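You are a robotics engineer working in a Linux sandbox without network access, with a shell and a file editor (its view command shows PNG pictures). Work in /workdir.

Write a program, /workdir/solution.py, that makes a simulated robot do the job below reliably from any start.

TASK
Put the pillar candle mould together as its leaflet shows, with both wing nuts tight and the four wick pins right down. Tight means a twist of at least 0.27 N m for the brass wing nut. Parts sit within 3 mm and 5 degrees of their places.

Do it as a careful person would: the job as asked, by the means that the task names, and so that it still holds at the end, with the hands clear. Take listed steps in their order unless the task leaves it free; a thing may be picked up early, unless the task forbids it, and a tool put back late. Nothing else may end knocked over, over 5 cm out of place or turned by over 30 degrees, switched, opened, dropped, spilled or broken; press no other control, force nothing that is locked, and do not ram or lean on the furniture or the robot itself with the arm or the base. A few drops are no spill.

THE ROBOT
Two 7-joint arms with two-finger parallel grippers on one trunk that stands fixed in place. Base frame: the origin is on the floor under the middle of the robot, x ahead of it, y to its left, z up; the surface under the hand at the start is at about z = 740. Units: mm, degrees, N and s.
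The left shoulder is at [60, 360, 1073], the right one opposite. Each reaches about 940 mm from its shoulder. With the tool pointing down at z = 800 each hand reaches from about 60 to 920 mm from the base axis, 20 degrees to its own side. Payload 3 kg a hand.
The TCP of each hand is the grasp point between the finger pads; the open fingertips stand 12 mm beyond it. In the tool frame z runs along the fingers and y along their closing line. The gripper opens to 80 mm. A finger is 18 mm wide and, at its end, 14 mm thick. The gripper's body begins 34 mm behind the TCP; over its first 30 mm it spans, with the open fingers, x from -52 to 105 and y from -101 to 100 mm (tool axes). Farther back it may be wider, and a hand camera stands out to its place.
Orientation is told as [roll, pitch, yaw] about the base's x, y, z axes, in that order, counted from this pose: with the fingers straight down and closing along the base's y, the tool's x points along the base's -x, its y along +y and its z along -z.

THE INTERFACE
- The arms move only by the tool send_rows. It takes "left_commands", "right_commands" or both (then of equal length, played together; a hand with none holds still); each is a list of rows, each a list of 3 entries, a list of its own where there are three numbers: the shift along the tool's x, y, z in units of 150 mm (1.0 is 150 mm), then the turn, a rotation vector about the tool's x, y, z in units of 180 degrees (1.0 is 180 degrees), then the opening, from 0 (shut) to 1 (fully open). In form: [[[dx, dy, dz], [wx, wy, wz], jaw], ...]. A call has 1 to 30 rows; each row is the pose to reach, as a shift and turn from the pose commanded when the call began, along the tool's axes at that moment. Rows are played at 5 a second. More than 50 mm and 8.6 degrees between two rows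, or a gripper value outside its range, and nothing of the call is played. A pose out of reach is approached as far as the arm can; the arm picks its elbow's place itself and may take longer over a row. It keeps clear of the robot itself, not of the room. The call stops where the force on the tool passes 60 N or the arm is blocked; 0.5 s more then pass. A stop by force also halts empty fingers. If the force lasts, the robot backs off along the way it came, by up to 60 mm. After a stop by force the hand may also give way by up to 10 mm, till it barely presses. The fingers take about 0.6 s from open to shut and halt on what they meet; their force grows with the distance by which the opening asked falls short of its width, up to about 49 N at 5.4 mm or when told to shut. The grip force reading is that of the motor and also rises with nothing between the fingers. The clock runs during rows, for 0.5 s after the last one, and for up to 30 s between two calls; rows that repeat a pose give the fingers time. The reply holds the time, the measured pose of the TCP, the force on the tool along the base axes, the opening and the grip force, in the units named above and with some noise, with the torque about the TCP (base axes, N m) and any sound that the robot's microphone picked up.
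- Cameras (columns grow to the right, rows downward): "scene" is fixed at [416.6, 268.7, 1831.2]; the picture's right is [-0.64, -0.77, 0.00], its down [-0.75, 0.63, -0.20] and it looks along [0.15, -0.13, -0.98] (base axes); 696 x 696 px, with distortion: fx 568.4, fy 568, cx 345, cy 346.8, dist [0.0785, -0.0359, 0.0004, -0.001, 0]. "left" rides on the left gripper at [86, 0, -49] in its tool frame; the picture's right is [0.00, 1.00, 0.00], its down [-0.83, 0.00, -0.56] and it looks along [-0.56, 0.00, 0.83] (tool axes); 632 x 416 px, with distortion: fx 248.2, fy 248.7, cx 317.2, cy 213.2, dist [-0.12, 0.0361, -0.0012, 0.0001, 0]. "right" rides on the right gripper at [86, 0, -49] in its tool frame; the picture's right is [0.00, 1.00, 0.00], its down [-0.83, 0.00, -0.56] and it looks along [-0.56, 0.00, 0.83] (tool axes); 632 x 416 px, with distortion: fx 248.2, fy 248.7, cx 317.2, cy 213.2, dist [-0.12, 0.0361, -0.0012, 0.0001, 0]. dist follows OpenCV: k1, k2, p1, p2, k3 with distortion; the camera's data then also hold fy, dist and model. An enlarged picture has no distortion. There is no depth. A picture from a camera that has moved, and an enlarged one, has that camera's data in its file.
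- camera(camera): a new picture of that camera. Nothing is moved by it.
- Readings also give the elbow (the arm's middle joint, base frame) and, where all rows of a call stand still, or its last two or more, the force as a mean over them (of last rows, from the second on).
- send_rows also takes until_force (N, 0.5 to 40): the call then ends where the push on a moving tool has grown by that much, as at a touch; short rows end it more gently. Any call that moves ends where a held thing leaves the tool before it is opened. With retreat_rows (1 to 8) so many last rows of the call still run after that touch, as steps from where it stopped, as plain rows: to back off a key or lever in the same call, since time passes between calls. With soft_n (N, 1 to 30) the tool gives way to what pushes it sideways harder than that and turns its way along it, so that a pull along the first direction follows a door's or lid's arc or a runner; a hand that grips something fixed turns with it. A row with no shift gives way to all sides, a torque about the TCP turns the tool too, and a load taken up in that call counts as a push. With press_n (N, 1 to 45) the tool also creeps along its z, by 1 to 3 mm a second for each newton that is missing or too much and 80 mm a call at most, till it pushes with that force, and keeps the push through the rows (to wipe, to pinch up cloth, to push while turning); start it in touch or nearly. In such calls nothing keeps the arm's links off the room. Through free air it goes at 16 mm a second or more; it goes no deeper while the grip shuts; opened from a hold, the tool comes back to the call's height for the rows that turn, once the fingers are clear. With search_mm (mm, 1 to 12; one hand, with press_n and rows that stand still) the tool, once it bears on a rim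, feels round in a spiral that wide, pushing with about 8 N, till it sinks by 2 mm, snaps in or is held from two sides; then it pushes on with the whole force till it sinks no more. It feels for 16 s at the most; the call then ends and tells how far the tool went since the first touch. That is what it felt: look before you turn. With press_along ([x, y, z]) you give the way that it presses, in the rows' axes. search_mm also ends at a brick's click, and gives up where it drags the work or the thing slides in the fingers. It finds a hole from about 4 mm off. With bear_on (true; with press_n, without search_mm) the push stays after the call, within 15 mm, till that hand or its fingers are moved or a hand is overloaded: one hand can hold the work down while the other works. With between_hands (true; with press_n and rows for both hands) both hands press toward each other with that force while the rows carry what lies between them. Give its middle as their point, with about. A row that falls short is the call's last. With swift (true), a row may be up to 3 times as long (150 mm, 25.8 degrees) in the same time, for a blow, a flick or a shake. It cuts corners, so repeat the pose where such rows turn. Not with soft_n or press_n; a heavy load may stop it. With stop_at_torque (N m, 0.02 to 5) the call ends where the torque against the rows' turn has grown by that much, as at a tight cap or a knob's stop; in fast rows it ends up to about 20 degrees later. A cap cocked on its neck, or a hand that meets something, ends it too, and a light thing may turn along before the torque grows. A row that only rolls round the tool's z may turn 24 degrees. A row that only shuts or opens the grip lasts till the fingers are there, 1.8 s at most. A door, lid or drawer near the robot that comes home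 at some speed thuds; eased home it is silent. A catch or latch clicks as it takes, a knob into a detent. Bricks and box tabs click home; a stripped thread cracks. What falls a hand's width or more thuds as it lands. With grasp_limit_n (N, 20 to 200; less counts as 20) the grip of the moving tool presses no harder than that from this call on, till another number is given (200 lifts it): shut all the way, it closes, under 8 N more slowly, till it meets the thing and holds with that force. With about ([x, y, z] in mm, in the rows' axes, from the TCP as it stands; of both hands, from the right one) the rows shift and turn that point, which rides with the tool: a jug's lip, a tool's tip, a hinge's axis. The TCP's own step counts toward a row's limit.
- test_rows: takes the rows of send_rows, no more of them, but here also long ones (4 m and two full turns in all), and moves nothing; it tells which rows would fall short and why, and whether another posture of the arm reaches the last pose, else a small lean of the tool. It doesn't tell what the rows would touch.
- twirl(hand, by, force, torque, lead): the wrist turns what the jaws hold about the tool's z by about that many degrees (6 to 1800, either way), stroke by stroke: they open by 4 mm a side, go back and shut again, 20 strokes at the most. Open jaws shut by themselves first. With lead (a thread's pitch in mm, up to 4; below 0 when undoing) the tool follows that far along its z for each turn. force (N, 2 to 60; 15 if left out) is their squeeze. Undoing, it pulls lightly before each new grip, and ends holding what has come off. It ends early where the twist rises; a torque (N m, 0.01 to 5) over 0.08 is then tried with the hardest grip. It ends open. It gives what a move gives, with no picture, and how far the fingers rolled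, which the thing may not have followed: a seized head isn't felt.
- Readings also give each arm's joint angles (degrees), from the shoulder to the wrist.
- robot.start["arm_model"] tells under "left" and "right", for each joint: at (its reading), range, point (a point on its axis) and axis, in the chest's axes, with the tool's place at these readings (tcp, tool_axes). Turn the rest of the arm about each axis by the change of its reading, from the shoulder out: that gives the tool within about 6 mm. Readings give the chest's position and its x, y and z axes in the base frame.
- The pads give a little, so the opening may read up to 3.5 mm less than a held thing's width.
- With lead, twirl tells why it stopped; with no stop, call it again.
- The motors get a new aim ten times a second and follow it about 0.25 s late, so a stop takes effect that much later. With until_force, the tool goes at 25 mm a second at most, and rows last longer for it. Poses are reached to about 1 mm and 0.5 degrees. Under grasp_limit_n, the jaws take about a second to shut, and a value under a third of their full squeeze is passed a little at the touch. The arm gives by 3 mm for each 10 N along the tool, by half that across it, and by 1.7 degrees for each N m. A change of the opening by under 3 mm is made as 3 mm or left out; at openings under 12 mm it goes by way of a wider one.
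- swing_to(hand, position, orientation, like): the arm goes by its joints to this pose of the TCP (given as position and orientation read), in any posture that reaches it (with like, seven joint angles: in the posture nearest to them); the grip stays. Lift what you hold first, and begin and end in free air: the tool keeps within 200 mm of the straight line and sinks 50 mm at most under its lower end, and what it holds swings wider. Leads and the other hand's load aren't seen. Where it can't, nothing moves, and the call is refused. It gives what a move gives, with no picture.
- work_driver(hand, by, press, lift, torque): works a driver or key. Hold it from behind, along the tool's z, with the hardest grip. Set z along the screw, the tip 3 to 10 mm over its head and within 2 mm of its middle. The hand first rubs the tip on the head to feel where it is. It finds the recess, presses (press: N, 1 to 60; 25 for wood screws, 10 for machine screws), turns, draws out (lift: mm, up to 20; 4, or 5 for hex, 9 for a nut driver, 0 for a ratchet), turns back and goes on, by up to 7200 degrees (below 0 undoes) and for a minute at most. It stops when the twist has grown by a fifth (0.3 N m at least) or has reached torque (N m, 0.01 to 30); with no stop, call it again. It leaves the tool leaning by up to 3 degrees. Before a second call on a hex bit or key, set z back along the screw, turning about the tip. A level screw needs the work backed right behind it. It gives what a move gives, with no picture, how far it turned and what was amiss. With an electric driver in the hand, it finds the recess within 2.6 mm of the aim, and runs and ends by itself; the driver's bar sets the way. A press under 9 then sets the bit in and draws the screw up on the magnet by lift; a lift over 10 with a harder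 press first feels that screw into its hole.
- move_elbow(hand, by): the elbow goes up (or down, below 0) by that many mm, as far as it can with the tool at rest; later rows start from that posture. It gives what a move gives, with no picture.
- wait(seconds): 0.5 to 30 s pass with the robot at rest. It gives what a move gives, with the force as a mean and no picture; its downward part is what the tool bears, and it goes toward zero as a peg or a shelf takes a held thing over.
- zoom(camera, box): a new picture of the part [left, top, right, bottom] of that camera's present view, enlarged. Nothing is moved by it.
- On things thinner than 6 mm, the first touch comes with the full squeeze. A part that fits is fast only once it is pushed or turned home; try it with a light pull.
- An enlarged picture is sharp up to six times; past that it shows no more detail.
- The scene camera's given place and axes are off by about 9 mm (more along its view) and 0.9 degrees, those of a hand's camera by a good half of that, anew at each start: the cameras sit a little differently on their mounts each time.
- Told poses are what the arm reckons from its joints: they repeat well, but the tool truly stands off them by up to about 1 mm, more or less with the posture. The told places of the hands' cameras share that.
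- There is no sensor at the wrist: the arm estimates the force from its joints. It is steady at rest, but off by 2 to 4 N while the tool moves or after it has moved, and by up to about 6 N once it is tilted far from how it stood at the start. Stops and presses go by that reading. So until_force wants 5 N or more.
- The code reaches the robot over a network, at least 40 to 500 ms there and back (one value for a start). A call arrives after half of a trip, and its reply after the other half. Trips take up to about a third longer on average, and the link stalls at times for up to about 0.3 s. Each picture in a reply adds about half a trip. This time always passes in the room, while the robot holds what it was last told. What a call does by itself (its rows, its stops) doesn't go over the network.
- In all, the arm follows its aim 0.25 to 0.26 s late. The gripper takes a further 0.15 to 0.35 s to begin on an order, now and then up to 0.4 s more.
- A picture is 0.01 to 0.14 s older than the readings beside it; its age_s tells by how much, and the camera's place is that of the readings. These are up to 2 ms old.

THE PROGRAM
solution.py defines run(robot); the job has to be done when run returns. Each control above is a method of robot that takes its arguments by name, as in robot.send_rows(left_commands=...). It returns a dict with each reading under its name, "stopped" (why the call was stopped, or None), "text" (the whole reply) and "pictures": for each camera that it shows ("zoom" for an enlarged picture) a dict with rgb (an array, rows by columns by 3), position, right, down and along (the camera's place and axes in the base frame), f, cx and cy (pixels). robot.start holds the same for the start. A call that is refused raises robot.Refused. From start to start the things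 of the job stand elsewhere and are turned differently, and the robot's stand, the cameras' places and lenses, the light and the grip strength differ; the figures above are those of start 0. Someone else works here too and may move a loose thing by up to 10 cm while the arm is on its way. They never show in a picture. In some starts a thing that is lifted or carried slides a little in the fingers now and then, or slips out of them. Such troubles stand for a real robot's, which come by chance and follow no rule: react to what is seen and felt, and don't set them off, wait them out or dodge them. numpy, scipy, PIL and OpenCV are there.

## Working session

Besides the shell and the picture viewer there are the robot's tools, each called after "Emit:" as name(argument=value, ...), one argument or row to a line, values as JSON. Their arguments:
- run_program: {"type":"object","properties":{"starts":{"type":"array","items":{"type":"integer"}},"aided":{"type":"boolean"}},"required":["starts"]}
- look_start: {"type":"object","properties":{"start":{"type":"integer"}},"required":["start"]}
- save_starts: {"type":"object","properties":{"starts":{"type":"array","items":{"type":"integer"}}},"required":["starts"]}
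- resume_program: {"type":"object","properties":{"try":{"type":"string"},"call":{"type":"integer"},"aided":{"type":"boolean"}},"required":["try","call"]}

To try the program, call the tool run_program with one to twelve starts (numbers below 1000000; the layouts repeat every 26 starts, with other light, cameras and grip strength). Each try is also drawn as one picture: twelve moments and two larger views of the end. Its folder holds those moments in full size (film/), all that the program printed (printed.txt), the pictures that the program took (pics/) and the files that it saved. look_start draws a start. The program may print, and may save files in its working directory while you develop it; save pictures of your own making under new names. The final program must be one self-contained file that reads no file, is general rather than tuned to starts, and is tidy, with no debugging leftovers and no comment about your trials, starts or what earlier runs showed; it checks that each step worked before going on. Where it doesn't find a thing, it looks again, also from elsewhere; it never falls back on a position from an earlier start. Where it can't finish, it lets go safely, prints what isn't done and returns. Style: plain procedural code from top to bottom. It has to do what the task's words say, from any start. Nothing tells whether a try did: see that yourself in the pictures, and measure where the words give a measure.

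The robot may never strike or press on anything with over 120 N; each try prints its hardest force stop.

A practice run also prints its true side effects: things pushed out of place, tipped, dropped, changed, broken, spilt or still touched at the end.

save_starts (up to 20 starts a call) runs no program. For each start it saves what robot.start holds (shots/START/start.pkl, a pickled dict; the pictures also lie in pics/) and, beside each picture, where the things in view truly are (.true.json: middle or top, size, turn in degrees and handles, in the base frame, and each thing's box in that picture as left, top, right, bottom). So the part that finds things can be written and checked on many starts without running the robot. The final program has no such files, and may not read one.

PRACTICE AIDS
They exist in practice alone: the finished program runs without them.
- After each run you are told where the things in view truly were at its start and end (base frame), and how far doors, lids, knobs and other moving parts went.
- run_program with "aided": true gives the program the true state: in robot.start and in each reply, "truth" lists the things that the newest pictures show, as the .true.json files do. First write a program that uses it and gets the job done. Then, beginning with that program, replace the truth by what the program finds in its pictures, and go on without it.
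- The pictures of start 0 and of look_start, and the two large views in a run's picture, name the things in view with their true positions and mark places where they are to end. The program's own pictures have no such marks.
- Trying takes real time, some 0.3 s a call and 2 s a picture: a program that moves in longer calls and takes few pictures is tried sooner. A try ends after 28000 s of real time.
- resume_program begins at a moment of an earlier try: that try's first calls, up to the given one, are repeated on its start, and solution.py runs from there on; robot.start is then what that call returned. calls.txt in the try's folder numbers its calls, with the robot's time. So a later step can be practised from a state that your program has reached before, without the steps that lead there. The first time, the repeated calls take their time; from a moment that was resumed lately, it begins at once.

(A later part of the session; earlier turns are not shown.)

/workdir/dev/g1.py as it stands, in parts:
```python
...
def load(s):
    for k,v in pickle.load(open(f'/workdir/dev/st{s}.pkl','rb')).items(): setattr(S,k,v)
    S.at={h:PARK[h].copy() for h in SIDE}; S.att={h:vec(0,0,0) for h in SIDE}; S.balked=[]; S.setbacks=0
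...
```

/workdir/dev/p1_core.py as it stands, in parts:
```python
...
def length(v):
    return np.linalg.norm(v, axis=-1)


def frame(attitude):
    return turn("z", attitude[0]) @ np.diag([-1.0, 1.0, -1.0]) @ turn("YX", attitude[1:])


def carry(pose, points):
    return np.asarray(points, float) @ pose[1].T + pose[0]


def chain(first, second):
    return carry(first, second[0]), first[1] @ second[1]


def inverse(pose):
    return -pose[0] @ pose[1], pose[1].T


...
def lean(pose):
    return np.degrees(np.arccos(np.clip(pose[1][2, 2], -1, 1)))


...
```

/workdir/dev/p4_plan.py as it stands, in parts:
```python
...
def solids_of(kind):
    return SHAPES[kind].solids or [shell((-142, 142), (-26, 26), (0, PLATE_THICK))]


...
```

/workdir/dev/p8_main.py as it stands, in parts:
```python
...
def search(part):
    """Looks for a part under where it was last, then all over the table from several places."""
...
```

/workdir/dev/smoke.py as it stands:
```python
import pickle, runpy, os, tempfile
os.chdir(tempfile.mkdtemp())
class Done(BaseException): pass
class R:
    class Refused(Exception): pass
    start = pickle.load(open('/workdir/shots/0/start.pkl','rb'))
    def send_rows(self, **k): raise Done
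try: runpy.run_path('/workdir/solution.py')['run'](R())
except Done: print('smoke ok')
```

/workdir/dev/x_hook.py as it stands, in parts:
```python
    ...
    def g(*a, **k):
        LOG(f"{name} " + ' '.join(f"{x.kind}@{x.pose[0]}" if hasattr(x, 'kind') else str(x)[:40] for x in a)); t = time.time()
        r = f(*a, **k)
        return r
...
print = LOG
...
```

```bash
cd /workdir/dev; cat > t56.py <<'E'
exec(open('/workdir/dev/off.py').read())
import re
rows=[]
for f in sorted(glob.glob('/workdir/runs/05[3-8]*/log.txt')):
    d=f[:-7]; T=open(f).read()
    try: table=pickle.load(open(d+'end.state','rb'))['table']
    except Exception: continue
    for m in re.finditer(r"^pick nut@(?:.*\n){1,14}?  fit nut v(\d+) q([\d.]+).*\n(?:    .*\n){1,3}?    l 3r e\[[^]]*\] p\[([^]]*)\] a\[([^]]*)\].* o([\d.]+) g.*grasp_limit_n': 20}.*\n",T,re.M):
        pose=pickle.load(open(sorted(glob.glob(d+f'f{int(m[1]):03d}_nut*'))[-1],'rb'))[6]
        p,a=np.array(m[3].split(),float),np.array(m[4].split(),float); o=float(m[5])
        sh,ax=chain(inverse((p,frame(a))),pose)
        pts=np.vstack(solids_of('nut')); tips=[pts[pts[:,0]*s>abs(pts[:,0]).max()-0.6].mean(0) for s in (-1,1)]
        tt=sorted([carry((sh,ax),t) for t in tips],key=lambda t:-t[2]); dist=0
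        if abs(o-39)>4.5:
            e=re.search(r'EXAMINE nut 0\.[6-9]\S* \[([^]]*)\]',T[m.end():]); dist=length(np.array(e[1].split(),float)[:2]-pose[0][:2]) if e else -1
        rows.append((abs(o-39)>4.5,f[14:26],round(a[1]),round(lean(pose)),round(abs(pose[1][2,0]),2),tt[0][[0,2]].round(1),tt[1][[0,2]].round(1),round(p[2]-table-abs(frame(a)[2])@(9,0,12),1),o,round(dist),m[2]))
print(len(rows),sum(r[0] for r in rows))
for r in sorted(rows,key=lambda r:(-r[0],r[4])):
    if r[0] or r[4]>0.14: print(*r)
print(len([r for r in rows if r[4]<=0.14]))
E
python3 t56.py; grep -n "nut" p2_vision.py | head
```

```text
155 9
True 054_start63/ -20 90 0.0 [5.3 6.5] [5.1 6.1] 0.9 0.0 78 0.96
True 053_start30/ -10 91 0.01 [3.9 6.8] [3.7 6.5] 0.8 0.0 72 0.94
True 055_start82/ -10 91 0.01 [4.1 7.3] [4.  6.9] 1.0 0.0 70 0.91
True 057_start86/ -5 90 0.02 [1.9 6.2] [1.7 5.7] 0.8 0.0 89 0.92
True 058_start79/ -20 90 0.02 [5.2 6.2] [5.  5.6] 0.8 0.5 52 0.93
True 058_start106 -20 90 0.03 [5.1 6.6] [4.7 5.2] 1.3 0.0 53 0.96
True 055_start64/ -15 90 0.3 [ 6.5 12. ] [3.5 0.6] 1.5 27.9 31 0.89
True 057_start55/ -20 83 0.35 [ 8.  14.9] [3.5 1.9] 5.0 26.6 4 0.64
True 055_start64/ -20 85 0.36 [ 7.8 11.7] [ 2.8 -1.8] 1.4 29.4 51 0.65
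False 053_start34/ -20 91 0.27 [ 7.1 11.4] [3.5 1.4] 1.1 38.1 0 0.95
False 053_start41/ -20 90 0.27 [ 7.3 12.4] [3.5 2.2] 1.3 38.1 0 0.93
False 054_start28/ -15 90 0.27 [ 6.2 11.6] [3.4 1.3] 0.7 38.1 0 0.95
False 054_start29/ -20 90 0.27 [ 6.7 11.6] [2.8 1.4] 0.8 38.1 0 0.96
False 054_start32/ 0 90 0.27 [-1.6 10.4] [-1.5 -0. ] 0.7 38.0 0 0.94
False 054_start41/ -20 91 0.27 [ 6.9 11.9] [3.1 1.7] 0.6 38.1 0 0.93
False 055_start57/ -10 90 0.27 [ 4.5 11.4] [2.6 0.9] 0.7 38.0 0 0.97
False 055_start64/ -25 91 0.27 [ 9.1 10.1] [4.6 0.4] 0.8 38.0 0 0.93
False 055_start82/ 25 90 0.27 [-7.8 12.3] [-3.2  2.9] 1.5 38.1 0 0.92
False 055_start90/ -20 90 0.27 [ 7.1 11.1] [3.4 1.1] 0.5 38.0 0 0.96
False 057_start80/ -20 90 0.27 [ 7.2 11.9] [3.5 1.8] 1.1 38.1 0 0.96
False 058_start116 -20 90 0.27 [ 7.5 12.2] [3.8 2. ] 1.2 38.0 0 0.99
False 053_start30/ -15 90 0.28 [ 6.1 11.5] [3.2 0.9] 0.9 38.0 0 0.93
False 053_start40/ -20 90 0.28 [ 7.2 11.8] [3.3 1.5] 0.9 37.8 0 0.97
False 054_start31/ -20 90 0.28 [ 7. 11.] [3.4 0.7] 0.6 38.1 0 0.93
False 054_start36/ -20 90 0.28 [ 6.8 12.1] [3.  1.3] 1.2 38.0 0 0.99
False 054_start38/ 0 90 0.28 [-1.6 10.2] [-1.4 -0.8] 0.6 38.1 0 0.86
False 054_start41/ -20 90 0.28 [ 7.1 11.8] [3.5 1.3] 0.9 38.1 0 0.95
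False 054_start63/ 0 90 0.28 [ 0.9 10.5] [ 0.9 -0.7] 0.7 38.1 0 0.96
False 054_start63/ -5 90 0.28 [ 2.4 11.2] [1.4 0.2] 0.7 38.1 0 0.93
False 054_start63/ -20 91 0.28 [ 7.2 12. ] [3.4 1.4] 1.1 38.1 0 0.91
False 054_start63/ -5 90 0.28 [ 2.3 11.1] [ 1.5 -0.1] 0.6 38.1 0 0.92
False 054_start64/ -20 91 0.28 [ 6.9 11.2] [3.3 0.9] 0.6 38.0 0 0.96
False 054_start67/ -20 90 0.28 [ 7.  11.6] [3.2 1.1] 0.9 38.1 0 0.97
False 054_start67/ -20 90 0.28 [ 6.8 11.5] [3.1 1.3] 0.8 38.1 0 0.99
False 055_start54/ -20 90 0.28 [ 7.2 11.4] [3.4 0.8] 0.7 38.0 0 0.99
False 055_start55/ 25 90 0.28 [-9.2 10.7] [-4.5  0.8] 0.5 38.1 0 0.94
False 055_start55/ -20 90 0.28 [ 7.1 12.1] [3.4 1.6] 1.0 37.8 0 0.99
False 057_start55/ -20 90 0.28 [ 7.7 11.7] [3.8 1.2] 1.1 38.1 0 0.95
False 057_start83/ -10 90 0.28 [ 4.5 11.8] [2.7 0.9] 0.9 38.1 0 0.91
False 057_start86/ 0 91 0.28 [-0.8 10.8] [-1.  -0.2] 0.6 38.2 0 0.88
False 057_start86/ -20 91 0.28 [ 6.9 12. ] [3.1 1.4] 1.0 38.2 0 0.92
False 057_start92/ -20 90 0.28 [ 7.4 12.2] [3.5 1.5] 1.2 38.0 0 0.99
False 057_start93/ -20 90 0.28 [ 7.4 11.4] [3.6 1. ] 0.8 38.0 0 0.92
False 058_start106 -20 90 0.28 [ 6.9 11.3] [3.1 0.8] 0.9 38.1 0 0.99
False 058_start106 -20 90 0.28 [ 6.3 11.5] [2.6 1.1] 0.5 38.1 0 0.99
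False 058_start108 -15 90 0.28 [ 6.6 11.5] [3.6 1. ] 1.1 38.1 0 0.95
False 058_start112 -20 90 0.28 [ 7.  11.2] [3.1 1.1] 0.3 38.1 0 0.89
False 058_start117 -5 90 0.28 [ 2.  11.3] [0.8 0.3] 0.7 38.0 0 0.94
False 058_start79/ -5 90 0.28 [ 2.2 11. ] [1.3 0.2] 0.8 38.0 0 0.92
False 053_start30/ -20 90 0.29 [ 6.8 11.5] [3.  0.7] 0.6 38.0 0 0.94
False 054_start31/ -15 91 0.29 [ 5.9 12.2] [3.  1.1] 1.3 38.1 0 0.89
False 054_start31/ -15 91 0.29 [ 7.  11.8] [4.  0.8] 1.3 38.1 0 0.93
False 054_start38/ -20 90 0.29 [ 6.8 11.7] [2.8 0.6] 1.1 38.1 0 0.96
False 055_start82/ -15 90 0.29 [ 5.9 11.9] [3.1 0.7] 1.1 38.1 0 0.96
False 058_start107 -20 90 0.29 [ 6.8 11.3] [3.  0.7] 1.0 38.0 0 0.93
False 055_start64/ -20 90 0.3 [ 7.3 11.2] [3.3 0.2] 0.9 38.2 0 0.95
105
161:    if kind == "nut":
```

```bash
cd /workdir/dev; ls; cat final.sh; cat mk.sh; wc -l p?_*.py
```

```text
a.png
b.png
bak10
bak11
bak12
bak13
bak7
bak8
bak9
base.py
cal0.npy
cal0.py
de.py
df.py
di.py
e1.py
e2.py
e_tmp.py
final.sh
fit.py
fk.py
fm.py
fs.py
ft.py
fv.py
g1.py
g2.py
g3.py
g4.py
g5.py
g6.py
g7.py
g8.py
g9.py
guide.png
h0.png
h1.png
h2.png
hand.py
hard.pkl
hp.py
lg.sh
ll.sh
ln.sh
lr.sh
m.png
m1.png
mc.py
mc1.txt
mc2.txt
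meas.py
mix.py
mix1.txt
mix2.txt
mk.sh
mont.py
o1.txt
o2.txt
off.py
old_p6.py
p1_core.py
p2_vision.py
p3_find.py
p4_plan.py
p5_survey.py
p6_handle.py
p7_build.py
p8_main.py
plan.py
plate.png
plug.png
q.py
rt.py
rv.py
slips.py
sm.sh
smoke.py
st.py
st1.pkl
st10.pkl
st11.pkl
st12.pkl
st13.pkl
st14.pkl
st15.pkl
st2.pkl
st26.pkl
st3.pkl
st4.pkl
st5.pkl
st6.pkl
st7.pkl
st8.pkl
st9.pkl
sub.py
t.py
t1.py
t10.py
t11.py
t12.py
t13.py
t14.py
t15.py
t16.py
t17.py
t18.py
t2.py
t3.py
t30.py
t31.py
t4.py
t40.py
t41.py
t42.py
t43.py
t44.py
t5.py
t50.py
t51.py
t52.py
t53.py
t54.py
t55.py
t56.py
t6.py
t7.py
t8.py
t9.py
tube.png
tw.py
x_dr.py
x_drop.py
x_hook.py
x_p.py
x_run.py
x_run_plugs.py
x_survey.py
x_t.py
#!/bin/sh
cd /workdir/dev; cat p[0-9]_*.py | grep -v -E '^\s*print\("[A-Z]{2,}' > ../solution.py; python3 -m pyflakes ../solution.py 2>/dev/null | head; python3 -c "import ast;ast.parse(open('/workdir/solution.py').read())"; wc ../solution.py
#!/bin/sh
cd /workdir/dev; cat p[0-9]_*.py "$@" > ../solution.py; python3 -m pyflakes ../solution.py 2>/dev/null | head; python3 -c "import ast;ast.parse(open('/workdir/solution.py').read())"
   292 p1_core.py
   251 p2_vision.py
    67 p3_find.py
   230 p4_plan.py
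   134 p5_survey.py
   554 p6_handle.py
   397 p7_build.py
   187 p8_main.py
  2112 total
```

```bash
cd /workdir/dev; ./mk.sh x_hook.py x_run.py; timeout 500 python3 smoke.py 2>&1 | tail -20
```

```text
smoke ok
```

```bash
cd /workdir/dev; ./final.sh; sed -n 1,300p ../solution.py
```

```text
  2098  13549 101167 ../solution.py
"""Puts the pillar candle mould together: plugs, tubes, top plate, wing nuts, pin guides, wick pins.

Lengths are in mm and angles in degrees. A pose is a pair (position, rotation matrix) in the base
frame. The tool's attitude is (yaw, tilt, roll): a positive tilt lifts the hand's camera.
"""
from types import SimpleNamespace

import cv2
import numpy as np
from scipy.optimize import least_squares
from scipy.spatial.transform import Rotation

S = SimpleNamespace()  # what is known of the robot and the table

UP = np.array([0.0, 0.0, 1.0])
SHOULDER = {"left": np.array([60.0, 360.0, 1073.0]), "right": np.array([60.0, -360.0, 1073.0])}
FULL_STRETCH = 716.0  # from shoulder to wrist
SIDE = {"left": 1, "right": -1}
OTHER = {"left": "right", "right": "left"}
PARK = {"left": np.array([380.0, 520.0, 1100.0]), "right": np.array([380.0, -520.0, 1100.0])}

SEATS = (-81.0, -27.0, 27.0, 81.0)  # along the stand, from its middle
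RODS = (-128.0, 128.0)
OWN_ROD = {"left": RODS[0], "right": RODS[1]}
HOLES = (-63.0, -21.0, 21.0, 63.0)  # along the pin holder
STAND_TOP, ROD_TOP, PLATE_ON_REST = 16.0, 113.0, 20.0  # above the table
TUBE_HEIGHT, PLATE_WIDTH, PLATE_THICK = 70.0, 52.0, 8.0
PIN_LENGTH, PIN_IN_HOLDER, HOLDER_TOP = 116.0, 5.0, 40.0
THREAD_PITCH = 1.25
NUT_OPENING, WING_PLAY = 26.0, 48.0  # fingers set squarely beside the wings of a nut turn so far before they touch
NUT_CAGE = 20.0  # at this opening a nut cannot slip out sideways
TIGHT, TIGHT_ENOUGH = 0.6, 0.42  # N m: the aim, and the least twist that a nut has to bear at rest
TIP = 12.0  # from the TCP to the finger tips
GRIP_HEIGHT = {"plug": 18.5, "tube": 58.0, "plate": 13.0, "nut": 15.0, "guide": 19.5, "pin": 114.0}  # TCP over foot
WIDTH = {"plug": 46.0, "tube": 43.0, "plate": 28.0, "nut": 39.0, "guide": 37.5, "pin": 13.0}  # where they are gripped
FALLS_UPRIGHT = {"plug": 48, "tube": 12, "plate": 15, "nut": 36, "guide": 48, "pin": 0}  # let go with less lean than this, a part stands up
LOOKS_NEARER = {"plug": 1.1, "plate": 1.7}  # to the camera, by so much, when held
ASKEW = 22.0  # the closing fingers straighten a round part that leans less than this
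KEYED = ("plate", "nut")  # these are gripped along their own x
PLACES = {"plug": SEATS, "tube": SEATS, "plate": (0.0,), "nut": RODS, "guide": SEATS, "pin": SEATS}  # the leaflet's order
HOME = {"plug": 12.0, "tube": 25.0, "plate": 95.0, "nut": 103.0, "guide": 97.4, "pin": 13.0}  # foot over table, in place
ENTRY = {"plug": 4.0, "tube": 9.0, "plate": 18.0, "nut": 10.0, "guide": 6.0, "pin": 99.4}  # how far each part goes in
LATER = {"nut": 8.5, "pin": 22.0}  # these are let go so far short, then screwed or pressed home
HIGHEST = {"plug": 1.0, "tube": 5.0}  # a part that stops higher over its place, or else 3 mm, stands on a rim
HOST = {"tube": "plug", "nut": "plate", "guide": "plate", "pin": "guide"}
PATCH = {"plug": 21.0, "tube": 24.0, "plate": 10.0, "nut": 11.0, "guide": 17.0, "pin": 7.0}  # radius of its colour
SEEN_AT = {"plug": 10.0, "tube": TUBE_HEIGHT, "nut": 9.0, "guide": 13.0, "pin": 113.0}  # heights of their tell-tales


class Trouble(Exception):
    """A step went wrong; the message says how."""


# ---------------------------------------------------------------- geometry

def vec(*values):
    return np.array(values, float)


def turn(axes, angles):
    return Rotation.from_euler(axes, angles, degrees=True).as_matrix()


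def wrap(angle, period=360):
    return (angle + period / 2) % period - period / 2


def heading(direction):
    return np.degrees(np.arctan2(direction[1], direction[0]))


def length(v):
    return np.linalg.norm(v, axis=-1)


def frame(attitude):
    return turn("z", attitude[0]) @ np.diag([-1.0, 1.0, -1.0]) @ turn("YX", attitude[1:])


def carry(pose, points):
    return np.asarray(points, float) @ pose[1].T + pose[0]


def chain(first, second):
    return carry(first, second[0]), first[1] @ second[1]


def inverse(pose):
    return -pose[0] @ pose[1], pose[1].T


def upright(position, yaw=0.0):
    return np.array(position, float), turn("z", yaw)


def lean(pose):
    return np.degrees(np.arccos(np.clip(pose[1][2, 2], -1, 1)))


def ring(radius, z, x=0.0):
    a = np.radians(np.arange(0, 360, 6))
    return np.column_stack([x + radius * np.cos(a), radius * np.sin(a), np.full(len(a), z)])


def drum(radius, low, high, x=0.0):
    return np.vstack([ring(radius, low, x), ring(radius, high, x)])


def block(xs, ys, zs):
    return np.array([(x, y, z) for x in xs for y in ys for z in zs], float)


def wing(side):
    rim = [(7.3, 1.4), (13.9, 4.1), (19.8, 14.0), (17.7, 20.7), (12.1, 19.7), (7.5, 11.7)]
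    return np.array([(side * x, y, z) for x, z in rim for y in (-1.8, 1.8)])


def shape_of(solids, marks=(), shades=None):
    """Convex solids, convex marks on their top or bottom, and whether each mark is lighter (1) or darker (-1) inside."""
    return SimpleNamespace(solids=list(solids), marks=list(marks), shades=list(shades or [0] * len(marks)))


SHAPES = {  # each has its origin under its middle
    "plug": shape_of([drum(23, 1, 13), np.vstack([drum(18.7, 13, 19.5), ring(16.4, 22)])],
                     [ring(16.2, 22), ring(2.3, 0)]),
    "tube": shape_of([drum(21.8, 0, 70)], [ring(21.8, 70), ring(19.1, 69.2), ring(19.1, 0.8)], [1, -1, 0]),
    "guide": shape_of([drum(19.1, 6, 15.1), drum(14.5, 1, 6)],
                      [ring(19.1, 15.1), ring(11.9, 14.5), ring(6, 15.1), ring(11.9, 0.5), ring(2.4, 0)]),
    "pin": shape_of([np.vstack([drum(6.85, 101, 114.3), drum(5.8, 99.4, PIN_LENGTH)]), drum(1.85, 3, 99)]),
    "nut": shape_of([drum(7.9, 0, 11), wing(1), wing(-1)]),
    "plate": shape_of([], [block((-142, 142), (-26, 26), (PLATE_THICK,))]
                      + [ring(15.5, PLATE_THICK, x) for x in SEATS]),
    "stand": shape_of([], [block((-147.8, 147.8), (-36.8, 36.8), (STAND_TOP,))]
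                      + [ring(3, ROD_TOP, x) for x in RODS] + [ring(24.5, STAND_TOP, x) for x in SEATS]),
    "leaflet": shape_of([], [np.array([(x, *edge) for x in (-212.0, 212.0) for edge in ((0, 4), (145, 260))])]),
}


# ---------------------------------------------------------------- moving the arms

def reading(hand, name):
    return np.array(S.reply[hand + "_" + name], float)


def tool_pose(hand):
    return reading(hand, "position"), turn("xyz", reading(hand, "orientation")) @ frame((0, 0, 0))


def bearing(hand, position):
    return heading(position - SHOULDER[hand])


def tool_attitude(hand):
    """The measured attitude, with the yaw unwrapped as the wrist joint has it."""
    position, axes = tool_pose(hand)
    rough = bearing(hand, position) + SIDE[hand] * reading(hand, "joint angles")[6]
    yaw = rough + wrap(heading(-axes[:, 0]) - rough)
    tilt, roll, _ = Rotation.from_matrix(frame((yaw, 0, 0)).T @ axes).as_euler("YXZ", degrees=True)
    return vec(yaw, tilt, roll)


def resync(hand):
    S.at[hand], S.att[hand] = reading(hand, "position"), tool_attitude(hand)


def send(hand, rows, **options):
    S.reply = S.robot.send_rows(**{hand + "_commands": rows}, **options)
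    return S.reply["stopped"]


def row(shift, rotation, opening):
    return [(np.asarray(shift) / 150).tolist(), (np.asarray(rotation) / 180).tolist(), float(opening) / 80]


def move(hand, position=None, attitude=None, step=45.0, swing=8.0, rest=1, **options):
    """Goes straight to a pose. Returns why the arm stopped early, or None."""
    goal = S.at[hand] if position is None else np.array(position, float)
    end = S.att[hand] if attitude is None else np.array(attitude, float)
    while True:
        start, begin = S.at[hand], S.att[hand]
        axes = frame(begin)
        count = int(max(1, np.ceil(length(goal - start) / step), np.ceil(length(end - begin) / swing)))
        rows = []
        for k in range(1, min(count, 20) + 1):
            S.at[hand], S.att[hand] = start + (goal - start) * k / count, begin + (end - begin) * k / count
            rotation = Rotation.from_matrix(axes.T @ frame(S.att[hand])).as_rotvec(degrees=True)
            rows.append(row((S.at[hand] - start) @ axes, rotation, S.jaw[hand]))
        stopped = send(hand, rows + rows[-1:] * rest, **options)
        off, askew = reading(hand, "position") - S.at[hand], tool_attitude(hand) - S.att[hand]
        free = reading(hand, "contact_force")[2] < 5
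        if stopped or free and (length(off) > 2.5 or length(askew) > 1.5):
            resync(hand)
        elif free:
            S.at[hand], S.att[hand] = S.at[hand] + 0.4 * off, S.att[hand] + 0.4 * askew
        if not stopped and length(off) > 12:
            stopped = "fell short"
        if stopped or count <= 20:
            return stopped


def set_jaws(hand, opening, **options):
    S.jaw[hand] = opening
    send(hand, [row((0, 0, 0), (0, 0, 0), opening)] * 3, **options)
    return float(reading(hand, "opening"))


def pause(seconds=0.5):
    S.reply = S.robot.wait(seconds=seconds)


# ---------------------------------------------------------------- pictures

def camera_pose(picture):
    axes = np.column_stack([picture["right"], picture["down"], picture["along"]])
    return np.array(picture["position"], float), Rotation.from_matrix(axes).as_matrix()


def nudged(pose, change):
    return chain(pose, (change[:3], Rotation.from_rotvec(change[3:], degrees=True).as_matrix()))


def project(view, points, eye=None):
    x, y, z = carry(inverse(eye or view.eye), np.atleast_2d(points)).T
    x, y = x / np.maximum(z, 5), y / np.maximum(z, 5)
    k1, k2, p1, p2, k3 = view.lens.get("dist", np.zeros(5))
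    r2 = np.minimum(x * x + y * y, 9)
    gain = 1 + r2 * (k1 + r2 * (k2 + r2 * k3))
    u = x * gain + 2 * p1 * x * y + p2 * (r2 + 2 * x * x)
    v = y * gain + 2 * p2 * x * y + p1 * (r2 + 2 * y * y)
    lens = view.lens
    return np.column_stack([lens["f"] * u + lens["cx"], lens.get("fy", lens["f"]) * v + lens["cy"]])


def fingers(opening):
    pieces = [block((-22, 22), np.linspace(-100, 100, 9), (-36, -60))]
    for side in (-1, 1):
        def across(*offsets):
            return [side * (opening / 2 + offset) for offset in offsets]
        pieces.append(block((-9, 9), across(0, 14), (-6, TIP)))
        pieces.append(np.vstack([block((-9, 9), across(7, 14), (-6,)), block((-11, 11), across(8, 26), (-25, -35))]))
    return pieces


def cover(view, pieces, grow):
    """The mask of the pixels that these convex pieces cover, grown by some pixels."""
    mask = np.zeros(view.rgb.shape[:2], np.uint8)
    for piece in pieces:
        cv2.fillConvexPoly(mask, cv2.convexHull(np.int32(project(view, piece).clip(-5000, 5000).round())), 1)
    kernel = np.ones((2 * abs(grow) + 1,) * 2, np.uint8)
    return (cv2.dilate if grow > 0 else cv2.erode)(mask, kernel) > 0


def look(hand, points=None, margin=0.0):
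    """A picture from a hand's camera, enlarged to the points and a margin round them if given."""
    if points is None:
        picture = S.robot.camera(camera=hand)["pictures"][hand]
    else:
        eye = nudged(chain(tool_pose(hand), S.mount[hand]), S.mount_error[hand])
        pixels = project(SimpleNamespace(eye=eye, lens=S.lens[hand]), points)
        size = vec(*S.lens[hand]["rgb"].shape[1::-1])
        scale = S.lens[hand]["f"] / length(np.atleast_2d(points) - eye[0]).min()
        low, high = (pixels.min(0) - margin * scale).clip(0, size), (pixels.max(0) + margin * scale).clip(0, size)
        half = size / 2 * np.clip(max(*(high - low) / size, scale / 4.5), 0.2, 0.98)
        middle = ((low + high) / 2).clip(half, size - half)
        box = [int(round(v)) for v in np.r_[middle - half, middle + half]]
        picture = S.robot.zoom(camera=hand, box=box)["pictures"]["zoom"]
    told = camera_pose(picture)
    view = SimpleNamespace(hand=hand, lens=picture, rgb=picture["rgb"], told=told,
                           eye=nudged(told, S.mount_error[hand]), tool=chain(told, inverse(S.mount[hand])))
    view.soft = cv2.GaussianBlur(np.float32(view.rgb), (0, 0), 0.8)
    own = [carry(view.tool, piece) for piece in fingers(reading(hand, "opening"))]
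    view.hidden = cover(view, own, int(picture["f"] / (90 if hand in S.calibrated else 25)))
    return view


def aim(hand, target, distance, attitude):
    """Where the tool has to be for its camera to face the target from that distance."""
    eye, axes = S.mount[hand]
    return target - frame(attitude) @ (eye + distance * (axes[:, 2] - 0.1 * axes[:, 1]))


def begin(robot):
    S.robot, S.reply, S.table = robot, robot.start, 740.0
    S.at, S.att, S.jaw, S.lens, S.mount, S.mount_error, S.wood = ({} for _ in range(7))
    S.calibrated, S.parts, S.scenery, S.balked, S.tight = set(), [], [], [], False
    S.setbacks, S.dice = 0, np.random.default_rng(0)  # after setbacks other ways get a chance
    for hand in SIDE:
        resync(hand)
        S.jaw[hand] = 80.0
        S.lens[hand] = robot.start["pictures"][hand]
        S.mount[hand] = chain(inverse(tool_pose(hand)), camera_pose(S.lens[hand]))
        S.mount_error[hand] = np.zeros(6)


# ---------------------------------------------------------------- fitting shapes to pictures

def outline(view, shape, pose, blockers):
    """Points on the shape's visible edges, in its own frame, their outward normals in the picture and shades."""
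    hidden, eye = view.hidden | cover(view, blockers, 3), carry(inverse(pose), view.eye[0])
    marks = [(mark, shade) for mark, shade in zip(shape.marks, shape.shades) if (eye[2] < mark[0, 2]) == (mark[0, 2] < 2)]
```

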